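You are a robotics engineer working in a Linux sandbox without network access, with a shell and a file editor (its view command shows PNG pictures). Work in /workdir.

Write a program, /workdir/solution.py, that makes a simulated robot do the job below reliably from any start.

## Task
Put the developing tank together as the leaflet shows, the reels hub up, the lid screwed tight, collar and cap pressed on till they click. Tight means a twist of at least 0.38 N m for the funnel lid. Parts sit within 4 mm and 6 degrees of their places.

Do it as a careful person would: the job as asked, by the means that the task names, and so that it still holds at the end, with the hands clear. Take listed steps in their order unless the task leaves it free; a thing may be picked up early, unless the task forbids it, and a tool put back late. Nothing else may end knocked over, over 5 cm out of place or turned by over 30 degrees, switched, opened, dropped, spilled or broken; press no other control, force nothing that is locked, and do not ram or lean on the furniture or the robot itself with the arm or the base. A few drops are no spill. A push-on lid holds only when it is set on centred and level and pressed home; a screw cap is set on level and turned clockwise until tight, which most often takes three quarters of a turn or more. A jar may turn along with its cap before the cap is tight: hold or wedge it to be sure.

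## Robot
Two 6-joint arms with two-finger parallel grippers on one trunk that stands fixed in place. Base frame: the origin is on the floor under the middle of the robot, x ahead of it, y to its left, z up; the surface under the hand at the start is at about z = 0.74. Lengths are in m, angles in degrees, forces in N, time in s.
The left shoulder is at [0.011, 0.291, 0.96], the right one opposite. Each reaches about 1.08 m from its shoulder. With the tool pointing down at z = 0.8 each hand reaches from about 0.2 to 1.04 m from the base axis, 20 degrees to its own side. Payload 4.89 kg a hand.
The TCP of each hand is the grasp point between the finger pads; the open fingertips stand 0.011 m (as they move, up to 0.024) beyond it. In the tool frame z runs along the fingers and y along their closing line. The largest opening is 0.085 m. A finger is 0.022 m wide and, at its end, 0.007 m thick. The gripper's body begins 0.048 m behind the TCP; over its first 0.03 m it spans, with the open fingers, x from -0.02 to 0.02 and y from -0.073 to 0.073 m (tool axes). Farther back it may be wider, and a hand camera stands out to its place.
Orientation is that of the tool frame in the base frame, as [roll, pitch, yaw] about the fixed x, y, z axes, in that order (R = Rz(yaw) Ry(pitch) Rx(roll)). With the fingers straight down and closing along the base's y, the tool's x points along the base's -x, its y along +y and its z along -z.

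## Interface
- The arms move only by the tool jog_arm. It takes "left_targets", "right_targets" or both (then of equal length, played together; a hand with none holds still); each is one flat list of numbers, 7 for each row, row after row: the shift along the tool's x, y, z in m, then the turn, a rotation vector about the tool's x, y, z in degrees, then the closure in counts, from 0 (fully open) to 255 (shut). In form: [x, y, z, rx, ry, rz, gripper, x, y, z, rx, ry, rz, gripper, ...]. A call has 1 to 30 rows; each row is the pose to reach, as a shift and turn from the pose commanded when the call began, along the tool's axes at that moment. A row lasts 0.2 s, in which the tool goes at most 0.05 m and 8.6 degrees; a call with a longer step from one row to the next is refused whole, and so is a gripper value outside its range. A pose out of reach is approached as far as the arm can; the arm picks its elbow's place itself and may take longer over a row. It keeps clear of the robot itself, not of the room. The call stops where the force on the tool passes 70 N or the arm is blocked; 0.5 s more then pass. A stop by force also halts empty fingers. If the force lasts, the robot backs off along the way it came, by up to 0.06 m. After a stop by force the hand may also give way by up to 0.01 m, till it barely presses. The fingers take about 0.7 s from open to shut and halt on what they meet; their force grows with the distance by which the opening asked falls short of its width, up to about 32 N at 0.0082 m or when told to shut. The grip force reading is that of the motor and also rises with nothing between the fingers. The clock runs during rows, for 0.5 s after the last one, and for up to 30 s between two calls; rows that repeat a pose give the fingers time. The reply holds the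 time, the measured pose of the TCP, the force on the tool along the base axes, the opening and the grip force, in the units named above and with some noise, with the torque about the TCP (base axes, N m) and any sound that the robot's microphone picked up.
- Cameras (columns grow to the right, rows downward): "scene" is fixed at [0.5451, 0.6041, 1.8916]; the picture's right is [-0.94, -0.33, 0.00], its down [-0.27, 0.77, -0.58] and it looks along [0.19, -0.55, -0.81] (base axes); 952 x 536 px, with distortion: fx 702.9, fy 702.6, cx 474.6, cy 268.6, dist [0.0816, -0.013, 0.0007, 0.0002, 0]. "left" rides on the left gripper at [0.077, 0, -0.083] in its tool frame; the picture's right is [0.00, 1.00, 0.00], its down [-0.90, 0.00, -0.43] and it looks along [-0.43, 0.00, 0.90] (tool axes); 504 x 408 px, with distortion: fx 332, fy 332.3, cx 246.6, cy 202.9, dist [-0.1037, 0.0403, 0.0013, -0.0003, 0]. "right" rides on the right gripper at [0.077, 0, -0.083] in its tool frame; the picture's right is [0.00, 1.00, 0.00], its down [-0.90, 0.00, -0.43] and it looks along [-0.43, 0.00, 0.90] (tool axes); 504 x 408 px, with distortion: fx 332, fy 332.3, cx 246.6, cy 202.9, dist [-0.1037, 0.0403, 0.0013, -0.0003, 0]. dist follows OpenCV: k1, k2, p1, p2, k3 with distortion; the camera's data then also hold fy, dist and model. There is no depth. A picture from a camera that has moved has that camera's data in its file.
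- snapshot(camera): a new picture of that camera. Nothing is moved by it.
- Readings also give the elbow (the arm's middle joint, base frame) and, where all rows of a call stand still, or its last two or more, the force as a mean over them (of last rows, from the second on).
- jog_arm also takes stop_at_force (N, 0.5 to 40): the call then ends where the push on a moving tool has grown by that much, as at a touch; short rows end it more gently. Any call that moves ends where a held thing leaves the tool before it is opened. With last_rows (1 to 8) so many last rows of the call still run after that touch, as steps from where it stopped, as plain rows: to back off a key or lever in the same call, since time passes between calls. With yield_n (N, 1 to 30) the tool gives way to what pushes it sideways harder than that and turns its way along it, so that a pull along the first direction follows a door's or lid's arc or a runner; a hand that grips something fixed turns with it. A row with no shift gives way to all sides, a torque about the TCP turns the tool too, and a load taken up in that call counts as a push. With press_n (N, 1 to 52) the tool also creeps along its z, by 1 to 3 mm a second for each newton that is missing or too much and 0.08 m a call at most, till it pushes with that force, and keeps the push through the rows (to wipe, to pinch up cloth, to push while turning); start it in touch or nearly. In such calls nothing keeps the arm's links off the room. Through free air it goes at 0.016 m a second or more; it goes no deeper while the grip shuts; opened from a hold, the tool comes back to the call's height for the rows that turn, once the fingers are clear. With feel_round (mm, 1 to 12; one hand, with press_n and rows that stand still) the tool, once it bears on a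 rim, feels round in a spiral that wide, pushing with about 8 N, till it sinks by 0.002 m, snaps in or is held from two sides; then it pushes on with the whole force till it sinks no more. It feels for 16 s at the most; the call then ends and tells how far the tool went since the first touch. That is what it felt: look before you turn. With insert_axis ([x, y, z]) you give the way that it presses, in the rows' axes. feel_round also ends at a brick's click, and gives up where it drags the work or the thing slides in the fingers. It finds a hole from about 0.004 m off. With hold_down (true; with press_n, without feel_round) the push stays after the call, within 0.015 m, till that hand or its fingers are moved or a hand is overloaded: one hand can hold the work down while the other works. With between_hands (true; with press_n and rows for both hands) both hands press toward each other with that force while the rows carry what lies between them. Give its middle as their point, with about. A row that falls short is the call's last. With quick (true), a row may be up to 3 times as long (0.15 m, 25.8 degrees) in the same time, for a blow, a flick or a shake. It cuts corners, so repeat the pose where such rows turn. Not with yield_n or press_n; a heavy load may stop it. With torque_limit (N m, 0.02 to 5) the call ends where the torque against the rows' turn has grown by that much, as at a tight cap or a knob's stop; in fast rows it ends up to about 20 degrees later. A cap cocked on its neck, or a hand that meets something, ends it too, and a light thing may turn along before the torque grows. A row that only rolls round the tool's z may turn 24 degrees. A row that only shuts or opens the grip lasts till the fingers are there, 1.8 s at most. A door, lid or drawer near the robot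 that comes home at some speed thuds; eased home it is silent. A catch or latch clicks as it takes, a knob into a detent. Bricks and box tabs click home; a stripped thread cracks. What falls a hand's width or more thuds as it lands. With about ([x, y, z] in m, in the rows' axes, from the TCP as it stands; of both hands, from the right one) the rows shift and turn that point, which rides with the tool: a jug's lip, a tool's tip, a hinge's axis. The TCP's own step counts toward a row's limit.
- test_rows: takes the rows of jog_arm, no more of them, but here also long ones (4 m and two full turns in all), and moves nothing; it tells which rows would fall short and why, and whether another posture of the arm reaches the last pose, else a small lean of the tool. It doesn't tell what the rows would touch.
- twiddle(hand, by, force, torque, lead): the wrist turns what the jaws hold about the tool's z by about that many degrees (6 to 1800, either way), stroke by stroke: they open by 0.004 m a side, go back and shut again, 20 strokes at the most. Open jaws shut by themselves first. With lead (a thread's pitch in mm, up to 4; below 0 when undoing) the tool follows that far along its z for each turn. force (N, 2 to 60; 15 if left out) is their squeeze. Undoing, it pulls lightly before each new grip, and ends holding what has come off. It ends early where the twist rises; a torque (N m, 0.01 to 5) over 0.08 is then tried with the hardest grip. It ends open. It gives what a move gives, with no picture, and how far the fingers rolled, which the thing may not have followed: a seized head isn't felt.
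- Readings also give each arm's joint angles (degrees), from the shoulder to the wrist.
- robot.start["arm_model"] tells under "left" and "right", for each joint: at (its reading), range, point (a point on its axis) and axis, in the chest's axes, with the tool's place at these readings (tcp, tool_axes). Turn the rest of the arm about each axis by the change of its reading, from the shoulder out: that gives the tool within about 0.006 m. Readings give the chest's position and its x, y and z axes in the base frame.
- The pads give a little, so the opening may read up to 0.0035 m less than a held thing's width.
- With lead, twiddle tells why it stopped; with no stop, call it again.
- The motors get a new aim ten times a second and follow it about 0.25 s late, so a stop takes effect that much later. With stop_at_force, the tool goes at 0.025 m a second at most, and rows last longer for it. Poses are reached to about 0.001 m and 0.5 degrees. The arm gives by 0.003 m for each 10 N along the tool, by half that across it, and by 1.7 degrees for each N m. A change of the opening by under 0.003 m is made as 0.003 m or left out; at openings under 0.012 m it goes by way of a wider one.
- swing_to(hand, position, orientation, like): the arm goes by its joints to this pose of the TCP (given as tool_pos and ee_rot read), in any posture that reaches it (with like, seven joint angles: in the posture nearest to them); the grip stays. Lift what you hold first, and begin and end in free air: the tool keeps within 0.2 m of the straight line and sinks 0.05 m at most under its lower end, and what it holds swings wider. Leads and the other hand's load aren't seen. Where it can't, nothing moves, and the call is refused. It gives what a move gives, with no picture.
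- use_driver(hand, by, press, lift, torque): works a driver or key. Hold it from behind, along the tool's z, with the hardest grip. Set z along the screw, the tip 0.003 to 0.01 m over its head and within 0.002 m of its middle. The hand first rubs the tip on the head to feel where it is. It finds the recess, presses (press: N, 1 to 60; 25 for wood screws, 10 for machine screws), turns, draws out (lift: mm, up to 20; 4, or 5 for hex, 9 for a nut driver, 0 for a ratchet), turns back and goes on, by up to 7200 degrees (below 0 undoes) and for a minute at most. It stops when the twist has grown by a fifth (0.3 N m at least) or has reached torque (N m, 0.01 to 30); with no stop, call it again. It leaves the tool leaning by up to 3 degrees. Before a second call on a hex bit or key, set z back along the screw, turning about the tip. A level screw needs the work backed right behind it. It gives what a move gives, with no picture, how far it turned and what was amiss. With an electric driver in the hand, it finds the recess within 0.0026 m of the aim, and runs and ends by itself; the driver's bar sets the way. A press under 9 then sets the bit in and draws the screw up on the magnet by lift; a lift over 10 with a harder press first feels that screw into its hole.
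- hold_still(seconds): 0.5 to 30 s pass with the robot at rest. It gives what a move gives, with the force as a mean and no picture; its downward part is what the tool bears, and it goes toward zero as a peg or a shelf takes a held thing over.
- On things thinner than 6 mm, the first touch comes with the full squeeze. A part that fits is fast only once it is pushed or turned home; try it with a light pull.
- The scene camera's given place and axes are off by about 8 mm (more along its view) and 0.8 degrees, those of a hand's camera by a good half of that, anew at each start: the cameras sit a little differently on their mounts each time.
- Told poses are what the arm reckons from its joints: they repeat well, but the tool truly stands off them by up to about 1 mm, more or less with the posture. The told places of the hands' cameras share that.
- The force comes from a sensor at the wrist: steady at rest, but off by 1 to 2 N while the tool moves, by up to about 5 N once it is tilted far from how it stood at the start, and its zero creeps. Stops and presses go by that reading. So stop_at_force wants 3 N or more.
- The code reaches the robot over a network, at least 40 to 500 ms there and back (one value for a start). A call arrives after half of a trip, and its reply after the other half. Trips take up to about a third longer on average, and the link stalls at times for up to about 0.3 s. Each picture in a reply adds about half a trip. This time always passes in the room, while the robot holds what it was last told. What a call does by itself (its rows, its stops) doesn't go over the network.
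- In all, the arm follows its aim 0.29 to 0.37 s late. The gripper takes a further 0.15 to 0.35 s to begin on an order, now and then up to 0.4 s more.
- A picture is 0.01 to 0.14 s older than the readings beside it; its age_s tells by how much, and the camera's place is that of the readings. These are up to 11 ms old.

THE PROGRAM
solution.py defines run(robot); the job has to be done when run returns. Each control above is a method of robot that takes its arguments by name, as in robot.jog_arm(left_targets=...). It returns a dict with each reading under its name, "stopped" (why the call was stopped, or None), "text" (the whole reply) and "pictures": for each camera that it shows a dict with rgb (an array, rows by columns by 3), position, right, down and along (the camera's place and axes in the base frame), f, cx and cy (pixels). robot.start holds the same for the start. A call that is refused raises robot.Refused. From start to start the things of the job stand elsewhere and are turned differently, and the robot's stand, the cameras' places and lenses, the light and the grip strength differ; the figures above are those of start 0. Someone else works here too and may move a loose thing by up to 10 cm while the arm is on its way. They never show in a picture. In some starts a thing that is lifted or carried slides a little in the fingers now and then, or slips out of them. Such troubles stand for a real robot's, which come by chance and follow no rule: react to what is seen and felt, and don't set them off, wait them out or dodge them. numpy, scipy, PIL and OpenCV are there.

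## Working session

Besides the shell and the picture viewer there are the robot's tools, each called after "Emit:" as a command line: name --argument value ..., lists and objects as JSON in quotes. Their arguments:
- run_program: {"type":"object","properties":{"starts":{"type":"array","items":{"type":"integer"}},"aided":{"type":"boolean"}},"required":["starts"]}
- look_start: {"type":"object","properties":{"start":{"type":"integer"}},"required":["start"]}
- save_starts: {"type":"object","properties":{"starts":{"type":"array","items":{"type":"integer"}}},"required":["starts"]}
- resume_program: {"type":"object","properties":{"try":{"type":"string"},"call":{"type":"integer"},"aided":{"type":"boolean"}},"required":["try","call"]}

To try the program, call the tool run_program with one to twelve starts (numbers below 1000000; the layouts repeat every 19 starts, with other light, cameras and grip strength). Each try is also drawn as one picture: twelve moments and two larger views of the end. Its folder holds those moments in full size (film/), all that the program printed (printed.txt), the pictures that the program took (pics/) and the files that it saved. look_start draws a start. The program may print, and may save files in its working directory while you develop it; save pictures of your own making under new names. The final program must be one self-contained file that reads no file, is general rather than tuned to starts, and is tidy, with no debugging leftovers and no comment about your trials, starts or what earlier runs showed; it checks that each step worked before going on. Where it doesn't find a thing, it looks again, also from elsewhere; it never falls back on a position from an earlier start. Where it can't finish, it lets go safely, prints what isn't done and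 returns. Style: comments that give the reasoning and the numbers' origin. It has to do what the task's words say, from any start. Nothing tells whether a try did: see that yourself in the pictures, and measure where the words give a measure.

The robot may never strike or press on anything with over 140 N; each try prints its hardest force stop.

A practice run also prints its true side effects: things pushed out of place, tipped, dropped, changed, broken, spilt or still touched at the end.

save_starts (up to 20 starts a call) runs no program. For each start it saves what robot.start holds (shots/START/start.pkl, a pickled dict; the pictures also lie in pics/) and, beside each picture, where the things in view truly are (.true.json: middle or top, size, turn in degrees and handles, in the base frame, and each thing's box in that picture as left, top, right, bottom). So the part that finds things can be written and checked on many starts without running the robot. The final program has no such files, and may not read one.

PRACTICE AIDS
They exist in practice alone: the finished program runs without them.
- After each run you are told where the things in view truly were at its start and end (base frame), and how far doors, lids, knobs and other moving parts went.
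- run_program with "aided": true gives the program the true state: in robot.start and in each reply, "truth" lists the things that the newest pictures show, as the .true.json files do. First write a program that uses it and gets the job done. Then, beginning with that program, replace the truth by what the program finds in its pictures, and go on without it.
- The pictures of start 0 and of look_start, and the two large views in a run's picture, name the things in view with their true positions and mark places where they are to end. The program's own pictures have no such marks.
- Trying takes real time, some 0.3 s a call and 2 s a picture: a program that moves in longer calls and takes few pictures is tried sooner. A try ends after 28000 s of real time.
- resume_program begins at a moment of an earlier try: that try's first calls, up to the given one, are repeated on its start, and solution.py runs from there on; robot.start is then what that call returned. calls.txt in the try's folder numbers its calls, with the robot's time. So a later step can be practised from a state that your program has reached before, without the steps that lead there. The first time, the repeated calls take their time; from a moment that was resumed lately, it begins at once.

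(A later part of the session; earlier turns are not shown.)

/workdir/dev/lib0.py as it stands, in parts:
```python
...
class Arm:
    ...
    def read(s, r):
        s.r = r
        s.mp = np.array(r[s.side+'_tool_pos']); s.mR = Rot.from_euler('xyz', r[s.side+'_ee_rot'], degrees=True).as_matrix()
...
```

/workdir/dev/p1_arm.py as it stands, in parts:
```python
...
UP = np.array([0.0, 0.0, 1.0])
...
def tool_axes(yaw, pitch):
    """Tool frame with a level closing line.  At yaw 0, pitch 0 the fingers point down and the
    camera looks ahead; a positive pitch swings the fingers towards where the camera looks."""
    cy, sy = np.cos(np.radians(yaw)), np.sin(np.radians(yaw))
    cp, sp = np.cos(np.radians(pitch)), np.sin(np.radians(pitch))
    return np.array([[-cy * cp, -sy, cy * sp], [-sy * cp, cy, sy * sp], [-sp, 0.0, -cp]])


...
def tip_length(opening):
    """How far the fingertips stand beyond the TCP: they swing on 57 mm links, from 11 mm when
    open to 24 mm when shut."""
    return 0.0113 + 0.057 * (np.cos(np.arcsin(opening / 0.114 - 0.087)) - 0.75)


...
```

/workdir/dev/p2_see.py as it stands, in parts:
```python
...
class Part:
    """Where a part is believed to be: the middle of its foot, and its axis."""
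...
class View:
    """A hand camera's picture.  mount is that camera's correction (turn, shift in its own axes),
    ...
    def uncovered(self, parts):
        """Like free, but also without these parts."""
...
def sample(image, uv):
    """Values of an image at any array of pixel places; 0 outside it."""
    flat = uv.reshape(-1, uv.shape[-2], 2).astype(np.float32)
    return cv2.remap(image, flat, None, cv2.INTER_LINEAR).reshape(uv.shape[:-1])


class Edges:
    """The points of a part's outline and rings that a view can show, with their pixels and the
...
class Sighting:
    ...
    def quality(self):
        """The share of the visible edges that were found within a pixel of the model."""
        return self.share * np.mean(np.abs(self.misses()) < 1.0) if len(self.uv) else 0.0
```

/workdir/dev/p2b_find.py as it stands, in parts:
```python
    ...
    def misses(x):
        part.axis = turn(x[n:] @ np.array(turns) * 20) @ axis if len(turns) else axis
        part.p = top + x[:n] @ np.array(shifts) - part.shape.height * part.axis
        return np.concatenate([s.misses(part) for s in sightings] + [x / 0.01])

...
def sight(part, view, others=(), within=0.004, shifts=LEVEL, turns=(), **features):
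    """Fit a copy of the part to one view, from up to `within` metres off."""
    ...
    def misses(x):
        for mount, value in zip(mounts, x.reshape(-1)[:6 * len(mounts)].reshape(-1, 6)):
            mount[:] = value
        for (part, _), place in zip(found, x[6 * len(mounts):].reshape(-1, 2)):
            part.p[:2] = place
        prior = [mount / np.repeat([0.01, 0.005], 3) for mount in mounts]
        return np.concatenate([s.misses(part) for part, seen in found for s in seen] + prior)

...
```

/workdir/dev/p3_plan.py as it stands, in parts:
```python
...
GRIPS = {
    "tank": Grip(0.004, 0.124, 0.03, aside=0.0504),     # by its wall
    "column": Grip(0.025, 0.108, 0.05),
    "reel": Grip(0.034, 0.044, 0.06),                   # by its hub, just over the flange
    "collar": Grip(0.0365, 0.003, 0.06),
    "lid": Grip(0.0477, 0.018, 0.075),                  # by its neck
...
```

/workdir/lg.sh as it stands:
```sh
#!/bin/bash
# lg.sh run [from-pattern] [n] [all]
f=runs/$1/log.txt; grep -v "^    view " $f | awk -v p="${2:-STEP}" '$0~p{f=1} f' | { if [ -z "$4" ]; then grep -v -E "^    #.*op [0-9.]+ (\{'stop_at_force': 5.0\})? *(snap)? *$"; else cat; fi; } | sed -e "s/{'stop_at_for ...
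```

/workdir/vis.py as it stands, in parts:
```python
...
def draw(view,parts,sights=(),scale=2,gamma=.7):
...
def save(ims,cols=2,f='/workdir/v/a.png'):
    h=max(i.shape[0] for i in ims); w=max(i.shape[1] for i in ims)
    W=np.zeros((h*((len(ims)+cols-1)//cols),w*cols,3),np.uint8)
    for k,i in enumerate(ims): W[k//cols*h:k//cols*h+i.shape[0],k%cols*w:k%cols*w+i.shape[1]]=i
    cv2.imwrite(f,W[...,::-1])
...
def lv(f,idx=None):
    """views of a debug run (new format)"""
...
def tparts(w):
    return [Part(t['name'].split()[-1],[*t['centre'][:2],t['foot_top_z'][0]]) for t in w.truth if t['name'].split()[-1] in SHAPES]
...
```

```bash
cd /workdir; ./lg.sh 016_start1 STEP 130
```

```text
STEP column
relay tank right 0 0 [ 0.69 -0.23]
spot tank [0.21 0.51 0. ] 0.81 0.72 ERR [ 0.7 0.83 -0.35] tilt 0
gripped tank 0.0053 [1.2 1.34 0. ] 0.36 0.6 ERR [ 0.9 0.34 -0.35] tilt 0
bias [ 0.68 0. -0.1 ] [-0.31 0. -0. ]
 #30 r 0.6913 -0.1788 0.8893 -0.1 0.0 F [-0.4 -0.6 0.6] T [ 0.08 -0.02 0.01] op 0.0053 saf4.0 row 6 (right hand): touch 
set down -8.539554506503677e-05
relay column right 0 10 [ 0.9 -0.19]
 MOVED tank [0.691, -0.228, 0.813] tilt 0 from [0.838, -0.061, 0.813]
spot column [ 0.11 -0.25 0. ] 1.0 0.87 ERR [ 0.22 0.14 -0.5 ] tilt 0
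gripped column 0.0249 [ 0.2 -0.35 0. ] 0.78 0.66 ERR [ 0.42 0.58 -0.5 ] tilt 0
bias [-0.21 0. 0.26] [ 0.28 0. -0.05]
 #40 r 0.8925 -0.1925 0.8747 0.4 10.2 F [ 0.2 -0.2 1.4] T [ 0.02 0.01 -0.01] op 0.0249 saf4.0 row 6 (right hand): touch 
set down 0.00012133668373737194
 MOVED column [0.895, -0.192, 0.807] tilt 0 from [0.955, -0.181, 0.807]
spot column [-1.84 0.79 0. ] 1.0 0.89 ERR [ 0.09 0.43 -0.5 ] tilt 0
gripped column 0.0249 [0.6 0.14 0. ] 0.75 0.68 ERR [ 0.68 0.64 -0.5 ] tilt 0
bias [-0.05 0. -0.14] [-0.31 0. -0. ]
load column 0.0249 [-0.18 0. 0.99] tilt -1.1 0.78 0.72 was ERR [ 0.44 0.37 -1. ] tilt 1
 now ERR [ 1.87 0.33 -2.01] tilt 1
spot tank [-1.32 -0.43 0. ] 1.0 0.62 ERR [-0.01 -0.29 -0.35] tilt 0
 #52 r 0.6907 -0.2283 0.8773 -1.1 -0.0 F [-0.3 -0.5 0.9] T [ 0.06 -0.02 0.02] op 0.0249 saf4.0 row 14 (right hand): touch 
lowered column 0.0032 0.004 [-0.3 -0.5 0.9]
inspect column tank [0.62 0.18 0. ] 0.74 0.51 part [-0.27 0.53 4. ] 1.0 0.96 full [-1.27 -0.05 0.86] 0.96
 truth [('tank', [0, 0], 0.74, 0), ('column', [0, 0], 0.744, 0)]
STEP reel
spot reel [-0.21 1.05 0. ] 1.0 0.89 ERR [0.17 0.2 0.5 ] tilt 0
gripped reel 0.0323 [-0.26 0.6 0. ] 0.62 0.77 ERR [-0.1 0.6 0.5] tilt 0
bias [ 1.1 0. -1.51] [-0.44 -0. -0. ]
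load reel 0.0323 [-0.03 -0. 0.02] tilt 0.0 0.62 0.84 was ERR [0.44 0.97 1. ] tilt 0
 now ERR [0.46 0.97 0.98] tilt 0
spot tank [1.44 0.18 0. ] 0.68 0.98 ERR [ 1.43 -0.11 -0.35] tilt 0
column top [-0.62 -0.66 0. ] [-0.89 -0.14 4. ] 1.0 1.0
 #65 r 0.6918 -0.2283 0.8688 -23.2 -0.1 F [ 0. -0.6 0.1] T [0.08 0.02 0.01] op 0.0323 saf4.0 
lowered reel 0.0603 0.06 [ 0. -0.6 0.1]
inspect reel tank [-0.36 0.23 0. ] 0.78 0.65 part [-0.97 -0.09 8. ] 0.66 0.27 full [ 0.76 -1.25 -1.69] 0.28
 truth [('tank', [0, 0], 0.74, 0), ('column', [1, -1], 0.744, 0), ('reel', [1, -1], 0.748, 0)]
STEP reel
relay reel left 0 0 [0.79 0.02]
spot reel [0.53 0.73 0. ] 1.0 0.88 ERR [ 0.52 -0.3 0.5 ] tilt 0
gripped reel 0.0337 [-0.52 0.43 0. ] 0.66 0.68 ERR [-0.01 -0.59 0.5 ] tilt 0
bias [ 0.95 -0. -1.3 ] [-0.29 0. 0. ]
 #77 l 0.7886 0.0242 0.8082 0.2 -0.0 F [ 0.3 -0.4 1.1] T [ 0.04 -0.04 -0.02] op 0.0337 saf4.0 row 6 (left hand): touch 
set down -9.751967362747749e-05
 MOVED reel [0.788, 0.024, 0.767] tilt 0 from [0.772, 0.123, 0.767]
spot reel [0.15 0.44 0. ] 1.0 0.86 ERR [0.11 1.06 0.5 ] tilt 0
gripped reel 0.0337 [-0.04 0.64 0. ] 0.63 0.81 ERR [0.07 0.62 0.5 ] tilt 0
bias [ 0.83 0. -1.09] [-0.34 0. -0. ]
load reel 0.0337 [-0.2 0. 0.12] tilt 0.1 0.64 0.84 was ERR [0.24 0.72 0.61] tilt 1
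 now ERR [0.36 0.68 0.48] tilt 1
spot tank [ 0.12 -0.05 0. ] 0.68 0.91 ERR [ 1.2 0.07 -0.35] tilt 0
column top [ 0.65 -0.18 0. ] [-0.25 -0.32 4. ] 1.0 1.0
 #90 r 0.6914 -0.2288 0.8704 -17.2 -0.2 F [-0.6 -0.4 0.3] T [ 0.07 -0.07 0.02] op 0.0337 saf4.0 row 17 (right hand): touch 
lowered reel 0.0618 0.062 [-0.6 -0.4 0.3]
inspect reel tank [-0.5 -0.01 0. ] 0.77 0.63 part [-0.41 -0.73 62. ] 0.85 0.79 full [ 0.2 -0.39 -1.46] 0.78
 truth [('tank', [0, 0], 0.74, 0), ('column', [1, -1], 0.744, 0), ('reel', [1, -1], 0.802, 0), ('reel', [1, -1], 0.748, 0)]
STEP collar
relay collar left 0 0 [0.81 0.01]
spot collar [-0.3 0.27 0. ] 1.0 0.92 ERR [-0.67 -0.51 1.2 ] tilt 0
gripped collar 0.0372 [-0.13 0.29 0. ] 0.72 0.94 ERR [-0.8 0.29 0.2 ] tilt 0
bias [-0.33 -0. 0.48] [-0.29 -0. -0. ]
 #102 l 0.8118 0.0121 0.7674 0.1 -0.0 F [-0.1 0.2 1.5] T [-0.05 0.01 -0.01] op 0.0372 saf4.0 row 6 (left hand): touch 
set down 0.00019999999999997797
 MOVED collar [0.812, 0.012, 0.746] tilt 0 from [0.899, 0.066, 0.746]
spot collar [0.42 0.56 0. ] 1.0 0.93 ERR [0.12 0.94 1.2 ] tilt 0
gripped collar 0.0372 [-0.46 0.48 0. ] 0.71 0.94 ERR [-0.34 0.68 0.2 ] tilt 0
bias [-0.32 0. 0.49] [-0.22 -0. -0. ]
load collar 0.0372 [-0.04 0. -0.16] tilt 1.0 0.71 0.91 was ERR [0.14 0.67 1.2 ] tilt 0
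 now ERR [0.06 0.69 1.35] tilt 0
spot tank [0.6 0.41 0. ] 0.65 0.8 ERR [ 1.3 0.47 -0.35] tilt 0
column top [-0.18 -0.33 0. ] [-0.43 -0.65 4. ] 1.0 0.97
 #115 r 0.6915 -0.2281 0.8849 -15.9 -0.1 F [ 0.3 -0.8 1.2] T [0.1 0.07 0.02] op 0.0372 saf4.0 row 12 (right hand): touch 
lowered collar 0.1178 0.118 [ 0.3 -0.8 1.2]
 #119 r 0.6929 -0.2283 0.8924 -15.9 0.7 F [-3.9 -3.2 36. ] T [-0.02 0.27 0.02] op 0.0284 {'press_n': 35} snap
pressed collar -0.002745812290596894 snap
 #120 r 0.6915 -0.2285 0.8929 -15.9 -0.5 F [-0.1 -0.6 0.2] T [ 0.1 -0.02 0.01] op 0.0304 row 1 (right hand): the held thing left the tool snap
inspect collar tank [-0.96 -0.45 0. ] 0.73 0.52 part [ 0.17 -0.88 116. ] 0.81 0.69 full [-0.74 -0.39 2.69] 0.7
 truth [('tank', [0, 0], 0.74, 0), ('column', [0, -1], 0.744, 0), ('reel', [1, -1], 0.802, 0), ('reel', [1, -1], 0.748, 0), ('collar', [0, -1], 0.856, 0)]
STEP lid
spot lid [-0.47 0.17 0. ] 1.0 0.74 ERR [0.45 0.39 0.85] tilt 0
gripped lid 0.048 [-0.35 0.85 0. ] 0.76 0.39 ERR [0.1 0.95 0.85] tilt 0
SETBACK the lid wasn't gripped well
spot lid [0.09 0.52 0. ] 1.0 0.74 ERR [0.54 0.62 0.85] tilt 0
gripped lid 0.048 [-0.39 0.68 0. ] 0.77 0.41 ERR [0.15 0.21 0.85] tilt 0
bias [ 0.74 0. -0.14] [-0.81 0. -0.01]
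load lid 0.048 [0.39 0. 0.53] tilt -0.8 0.76 0.7 was ERR [ 0.01 -0.28 0.55] tilt 0
 now ERR [ 0.09 -0.3 0.02] tilt 0
spot tank [-1.16 -0.55 0. ] 0.39 0.58 ERR [-0.85 -0.08 -0.35] tilt 0
 #140 r 0.6896 -0.2279 0.9156 165.3 -0.0 F [-0.4 -0.5 0.4] T [ 0.08 -0.03 0.01] op 0.048 saf4.0 row 12 (right hand): touch 
lowered lid 0.1348 0.135 [-0.4 -0.5 0.4]
 #141 r 0.6909 -0.2267 0.9154 120.9 -0.3 F [-3. -1.4 10.4] T [ 0.13 -0.02 0.1 ] op 0.048 {'press_n': 12} 
 #142 r 0.6931 -0.2275 0.9121 -19.0 0.2 F [-7.7 3.8 49.4] T [0.14 0.4 0.11] op 0.048 {'press_n': 50, 'torque_limit': 0.15} 
 #143 r 0.6934 -0.2284 0.9114 -157.8 -0.4 F [ 0.8 -1.8 50.2] T [0.07 0.16 0.82] op 0.048 {'press_n': 50, 'torque_limit': 0.15} 
 #149 r 0.6918 -0.2270 0.9112 164.3 -0.2 F [-6.7 -3.3 49.8] T [0.01 0.34 0.58] op 0.048 {'press_n': 50} 
tight 0.57 0.1303800642085169
inspect lid tank [0. 0. 0.] 0.0 0.0 part [ -1.51 -0. 132. ] 1.0 0.97 full [-2.11 0.9 -0.33] 0.96
 truth [('tank', [0, 0], 0.74, 0), ('column', [0, -1], 0.744, 0), ('reel', [1, -1], 0.802, 0), ('reel', [1, -1], 0.748, 0), ('collar', [0, -1], 0.856, 0), ('lid', [0, 0], 0.872, 0)]
STEP rod
spot rod [ 0.03 -0.68 0. ] 1.0 0.81 ERR [ 0.49 -0.67 0.25] tilt 0
gripped rod 0.0187 [-0.02 -0.28 0. ] 0.57 0.8 ERR [0.31 0.35 0.25] tilt 0
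bias [-0.14 -0. 0.68] [-0.65 -0. -0. ]
load rod 0.0187 [ 4.66 -0. -11.53] tilt 5.0 0.55 0.87 was ERR [ 0.5 0.11 -0.15] tilt 0
 now ERR [ 6.69 4.49 11.25] tilt 0
spot lid [-0.21 0.63 0. ] 0.82 0.92 ERR [0.43 0.54 0.85] tilt 0
 #164 r 0.6869 -0.2300 0.9387 -144.9 -0.2 F [-0.4 -0.4 -0.4] T [ 0.1 -0.03 0.01] op 0.0187 saf4.0 row 18 (right hand): touch 
lowered rod 0.1339 0.126 [-0.4 -0.4 -0.4]
SETBACK the rod caught on the way in
load rod 0.0187 [ 0.35 -0. 0.01] tilt -0.3 0.56 0.91 was ERR [ 6.95 4.56 11.94] tilt 0
 now ERR [ 7.08 4.65 11.95] tilt 0
spot lid [-0.47 -1.1 0. ] 0.83 0.93 ERR [0.96 0.44 0.85] tilt 0
 #169 r 0.6865 -0.2313 0.9389 -144.9 0.0 F [-0.1 -0.4 0.1] T [0.08 0.03 0.01] op 0.0187 saf4.0 row 18 (right hand): touch 
lowered rod 0.1341 0.126 [-0.1 -0.4 0.1]
SETBACK the rod caught on the way in
load rod 0.0187 [-0.24 -0. 0.72] tilt -0.5 0.56 0.93 was ERR [ 6.59 4.23 12.29] tilt 1
 now ERR [ 6.18 3.94 11.59] tilt 1
spot lid [-1.16 -1.12 0. ] 0.83 0.94 ERR [-0.2 0.33 0.85] tilt 0
 #174 r 0.6853 -0.2322 0.9393 -144.5 -0.1 F [-0.4 -0.5 0.9] T [0.13 0. 0. ] op 0.0187 saf4.0 row 18 (right hand): touch 
lowered rod 0.1338 0.126 [-0.4 -0.5 0.9]
SETBACK the rod caught on the way in
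load rod 0.0187 [-0.04 0. 0.34] tilt -0.2 0.56 0.92 was ERR [ 6.22 3.82 10.87] tilt 1
 now ERR [ 6.11 3.74 10.53] tilt 1
spot lid [-0.33 -0.41 0. ] 0.84 0.92 ERR [ 0.47 -0.08 0.85] tilt 0
 #179 r 0.6849 -0.2328 0.9392 -144.5 0.1 F [-0.4 -0.4 0.3] T [ 0.08 -0.06 0. ] op 0.0187 saf4.0 row 18 (right hand): touch 
lowered rod 0.1334 0.126 [-0.4 -0.4 0.3]
SETBACK the rod caught on the way in
load rod 0.0187 [ 0.28 -0. -0.56] tilt 0.2 0.57 0.92 was ERR [ 5.79 3.83 10.75] tilt 1
 now ERR [ 6.13 4.07 11.31] tilt 1
spot lid [-0.86 -1.13 0. ] 0.83 0.94 ERR [ 0.61 -0.22 0.85] tilt 0
 #184 r 0.6838 -0.2341 0.9391 -144.4 -0.1 F [ 0.4 -0.1 0.4] T [0.11 0. 0.02] op 0.0187 saf4.0 row 18 (right hand): touch 
lowered rod 0.1338 0.126 [ 0.4 -0.1 0.4]
```

```bash
cd /workdir; grep -B1 -E "^(inspect (column|reel)|gripped lid|load (rod|lid|column))" runs/016_start1/log.txt | cut -c1-70 | grep -v "^--" | paste - - | head -12; cat > t9.py <<'E'
import sys
exec(open('vis.py').read().split("if __name__")[0])
run=sys.argv[1]; items=[a.split(':') for a in sys.argv[2:]]
V=lv(run,[int(i) for i,_ in items]); ims=[]
for i,k in items:
    w=V[int(i)]; P=tparts(w); p=[q for q in P if q.kind==k][0]
    if w.load and w.load.kind!=k: w.free=w.uncovered([w.load])
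    s=sight(p,w,[q for q in P if q is not p]); m=s.misses()
    print(i,k,(s.part.p-p.p)*1e3,round(s.shown,2),round(s.share,2),round(s.quality(),2))
    loc=np.c_[np.hypot(*s.local[:,:2].T),s.local[:,2]].round(4)
    for key in sorted({tuple(l) for l in loc}):
        sel=(loc==key).all(1)
        if sel.sum()>3: print('    ',key,sel.sum(),np.median(m[sel]).round(2),m[sel].std().round(2))
    ims.append(draw(w,[s.part],[s],gamma=.6))
save(ims)
E
```

```text
    view 16 #50	load column 0.0249 [-0.18  0.    0.99] tilt -1.1 0.78 0.72 was ERR [ 0
    view 17 #55	inspect column tank [0.62 0.18 0.  ] 0.74 0.51 part [-0.27  0.53  4.  
    view 21 #68	inspect reel tank [-0.36  0.23  0.  ] 0.78 0.65 part [-0.97 -0.09  8. 
    view 27 #93	inspect reel tank [-0.5  -0.01  0.  ] 0.77 0.63 part [-0.41 -0.73 62. 
    view 35 #128	gripped lid 0.048 [-0.35  0.85  0.  ] 0.76 0.39 ERR [0.1  0.95 0.85] t
    view 37 #135	gripped lid 0.048 [-0.39  0.68  0.  ] 0.77 0.41 ERR [0.15 0.21 0.85] t
    view 38 #138	load lid 0.048 [0.39 0.   0.53] tilt -0.8 0.76 0.7 was ERR [ 0.01 -0.2
    view 42 #162	load rod 0.0187 [  4.66  -0.   -11.53] tilt 5.0 0.55 0.87 was ERR [ 0.
    view 43 #167	load rod 0.0187 [ 0.35 -0.    0.01] tilt -0.3 0.56 0.91 was ERR [ 6.95
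    view 44 #172	load rod 0.0187 [-0.24 -0.    0.72] tilt -0.5 0.56 0.93 was ERR [ 6.59
    view 45 #177	load rod 0.0187 [-0.04  0.    0.34] tilt -0.2 0.56 0.92 was ERR [ 6.22
    view 46 #182	load rod 0.0187 [ 0.28 -0.   -0.56] tilt 0.2 0.57 0.92 was ERR [ 5.79 
```

```bash
cd /workdir; python3 t9.py 016_start1 17:tank 35:lid 38:tank 42:rod
```

```text
17 tank [ 0.6273 -0.0832  0.    ] 0.74 0.9 0.51
     (np.float64(0.0519), np.float64(0.06)) 4 1.07 0.64
     (np.float64(0.0519), np.float64(0.1433)) 33 0.47 0.86
35 lid [0.0724 0.8571 0.    ] 0.76 0.63 0.37
     (np.float64(0.0203), np.float64(0.044)) 25 -0.13 0.38
     (np.float64(0.024), np.float64(0.0437)) 13 0.33 0.95
     (np.float64(0.0563), np.float64(0.0)) 11 0.79 0.52
     (np.float64(0.0563), np.float64(0.0145)) 25 1.06 1.48
38 tank [-0.8334 -0.0713  0.    ] 0.39 0.65 0.62
     (np.float64(0.0519), np.float64(0.1433)) 9 0.01 0.31
42 rod [ 0.9033 -0.1158  0.    ] 0.58 0.98 0.85
     (np.float64(0.0054), np.float64(0.001)) 42 -0.07 0.66
     (np.float64(0.0096), np.float64(0.045)) 7 0.03 0.35
     (np.float64(0.0096), np.float64(0.0645)) 16 0.29 0.31
```

View /workdir/v/a.png

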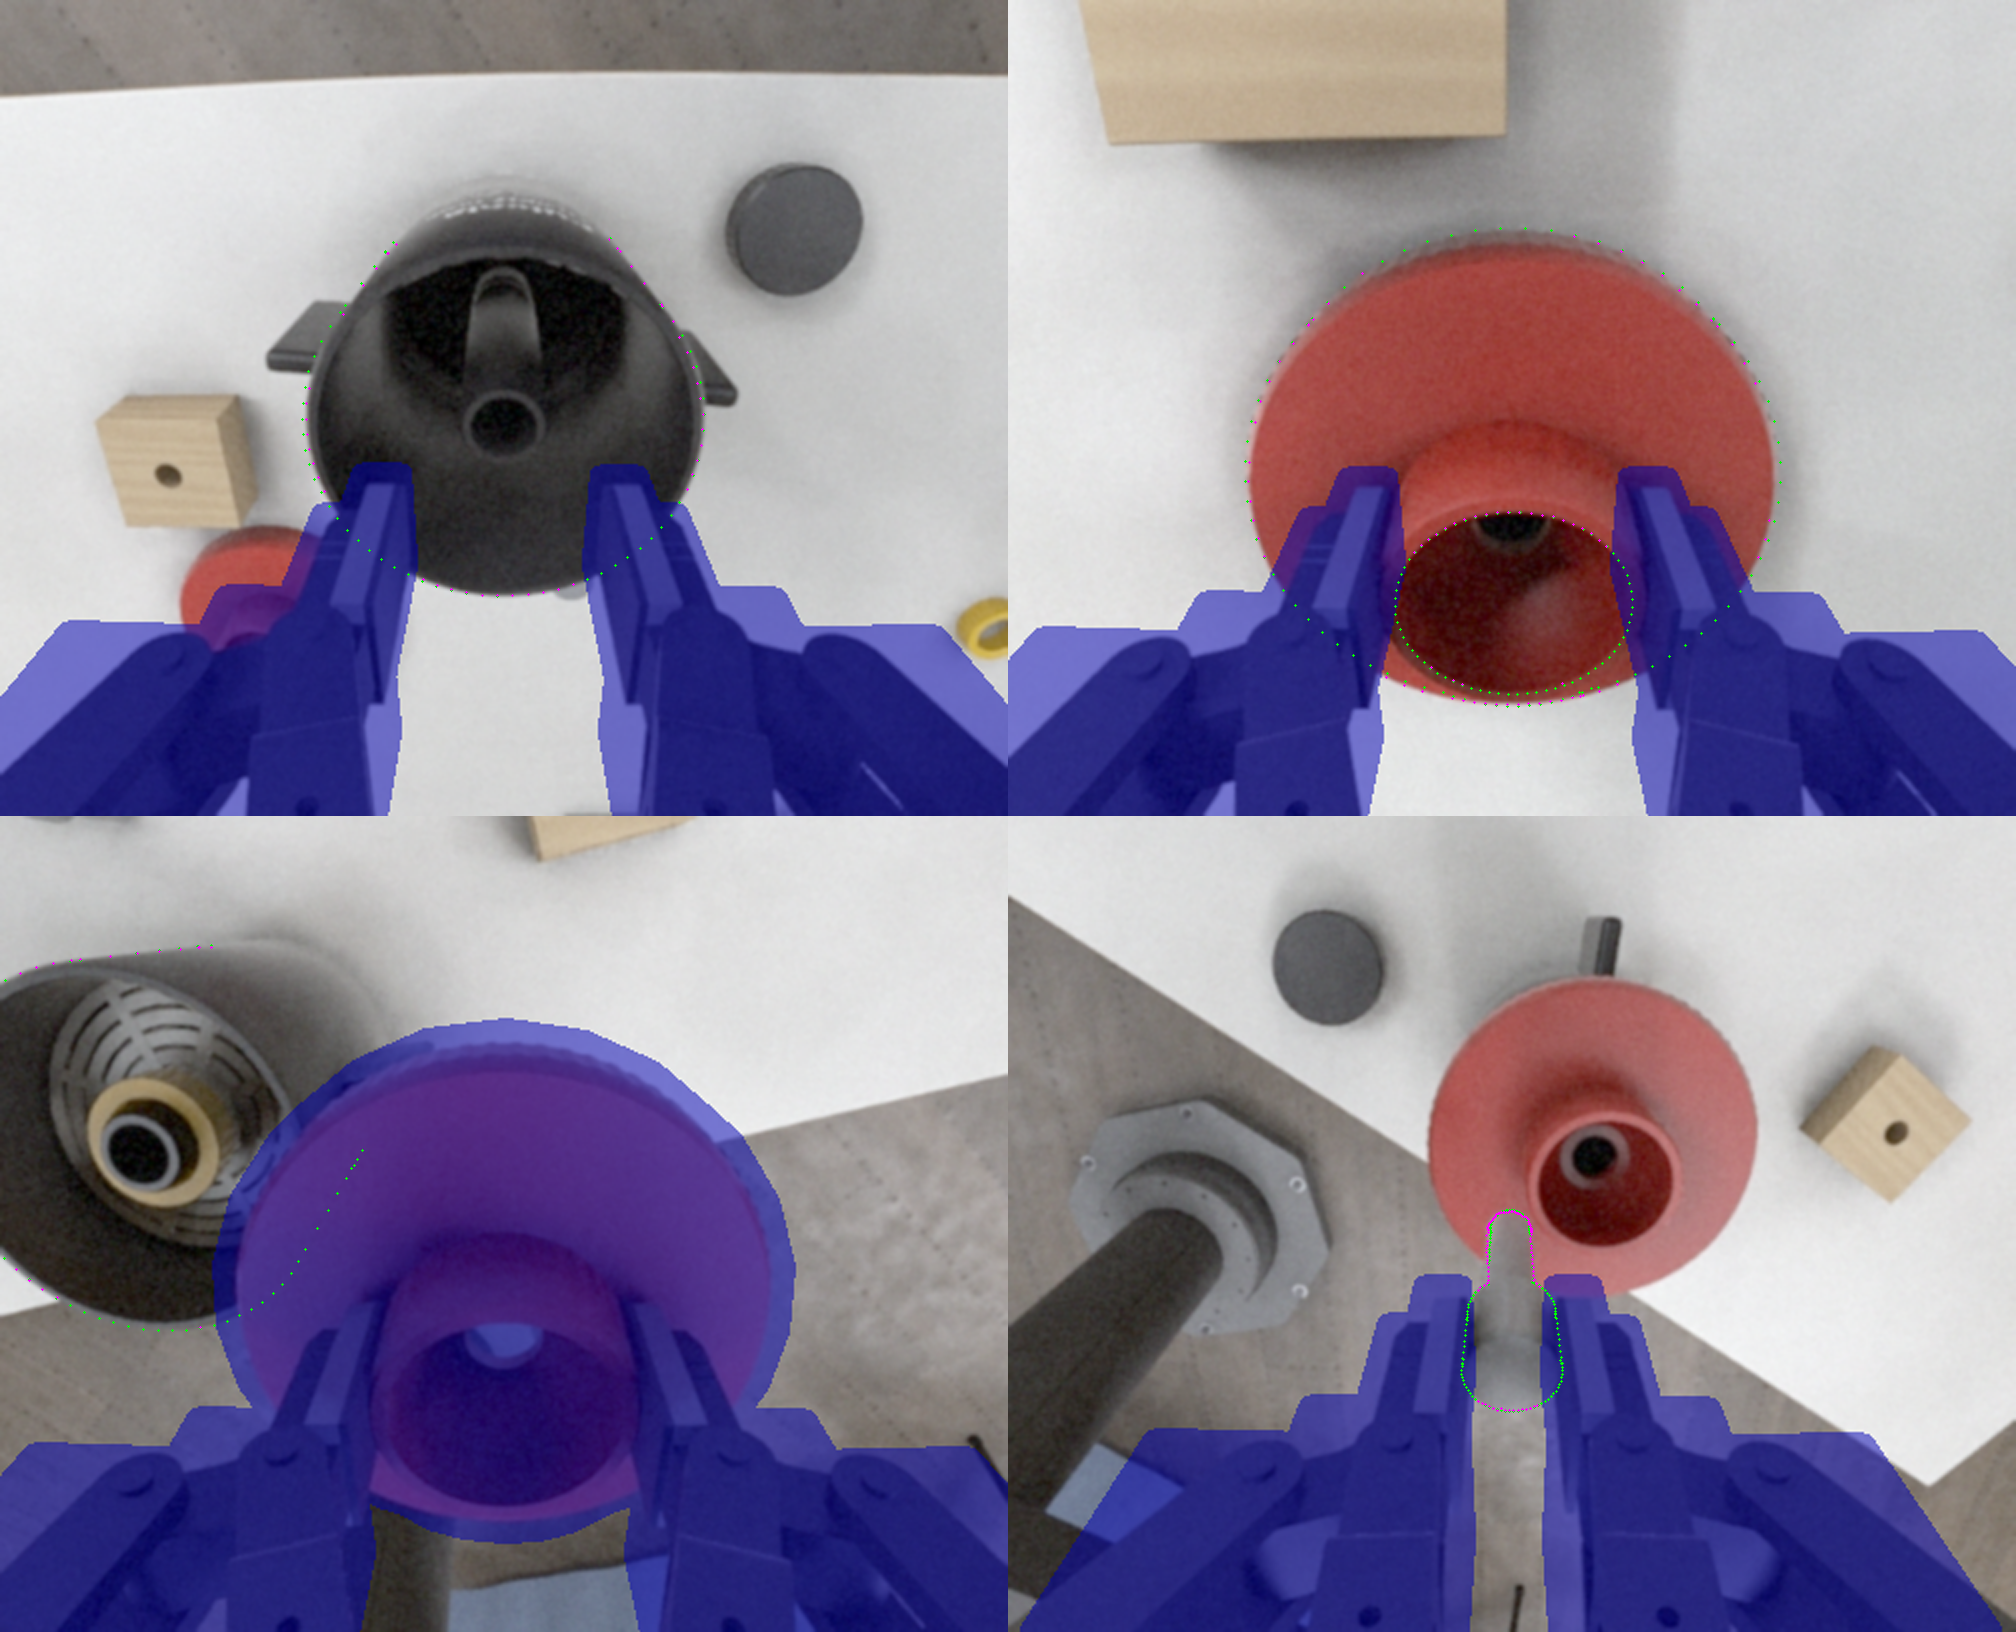

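```bash
cd /workdir; python3 - <<'E'
import pickle,numpy as np
s=pickle.load(open('shots/8/start.pkl','rb')); m=s['arm_model']['left']; print(m['range'],m['at'])
exec(open('vis.py').read().split("if __name__")[0])
# best look offsets past a load
V=lv('016_start1',[38]); w=V[38]
class A: pass
v=pickle.load(open('runs/016_start1/views.pkl','rb'))[38]
exec(open('dev/p3_plan.py').read())
for kind,hov,mk,mz in (('column',.158,'tank',0),('reel',.158,'tank',0),('collar',.158,'tank',0),('lid',.158,'tank',0),('rod',.188,'lid',.132),('cap',.188,'lid',.132)):
    g=GRIPS[kind]; res=[]
    a=A(); a.mount,a.camera_at,a.camera_axes=v['mount'],v['at'],v['axes']; a.opening=g.width; a.R=tool_axes(0,0); a.p=np.array([.8,0,1.])
    w=View(v['pic'],a); load=Part(kind,a.p-UP*(g.tip+tip_length(g.width))); w.free=w.uncovered([load])
    for up in (0,.02,.04,.06,.08):
        best=[]
        for y in np.arange(0,.16,.01):
            for x in np.arange(-.08,.09,.01):
                t=Part(mk,load.p-UP*(hov+up-mz)+a.R@[x,y,0]); e=Edges(t,w)
                ok=((e.uv>8)&(e.uv<w.size-8)).all(1)&(sample(w.free,e.uv[None])[0]>.99)
                best.append((round(ok.sum()/e.total,2),-round(np.hypot(x,y),3),round(x,2),round(y,2)))
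        res.append((up,)+tuple(map(float,max(best))))
    print(kind,res)
E
```

```text
[[-170.0, 170.0], [-95.0, 112.0], [0.0, 0.0], [2.0, 164.0], [-66.0, 273.0], [-170.0, 170.0], [-175.0, 175.0]] [10.56, 9.68, 0.0, 83.04, 92.82, 90.01, 10.54]
column [(0, 1.0, -0.085, 0.03, 0.08), (0.02, 1.0, -0.085, 0.03, 0.08), (0.04, 1.0, -0.085, 0.03, 0.08), (0.06, 1.0, -0.078, 0.06, 0.05), (0.08, 1.0, -0.067, 0.06, 0.03)]
reel [(0, 0.73, -0.089, 0.04, 0.08), (0.02, 0.92, -0.103, 0.05, 0.09), (0.04, 1.0, -0.108, 0.04, 0.1), (0.06, 1.0, -0.108, 0.04, 0.1), (0.08, 1.0, -0.108, 0.04, 0.1)]
collar [(0, 0.85, -0.064, 0.04, 0.05), (0.02, 1.0, -0.072, 0.04, 0.06), (0.04, 1.0, -0.057, 0.04, 0.04), (0.06, 1.0, -0.04, 0.04, 0.0), (0.08, 1.0, -0.03, 0.03, 0.0)]
lid [(0, 0.64, -0.071, 0.01, 0.07), (0.02, 0.64, -0.081, 0.04, 0.07), (0.04, 0.68, -0.098, 0.04, 0.09), (0.06, 0.78, -0.112, 0.05, 0.1), (0.08, 0.86, -0.13, 0.05, 0.12)]
rod [(0, 1.0, -0.064, 0.04, 0.05), (0.02, 1.0, -0.057, 0.04, 0.04), (0.04, 1.0, -0.04, 0.04, 0.0), (0.06, 1.0, -0.036, 0.03, 0.02), (0.08, 1.0, -0.03, 0.03, 0.0)]
cap [(0, 0.92, -0.072, 0.04, 0.06), (0.02, 1.0, -0.081, 0.04, 0.07), (0.04, 1.0, -0.072, 0.04, 0.06), (0.06, 1.0, -0.064, 0.04, 0.05), (0.08, 1.0, -0.04, 0.04, 0.0)]
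```

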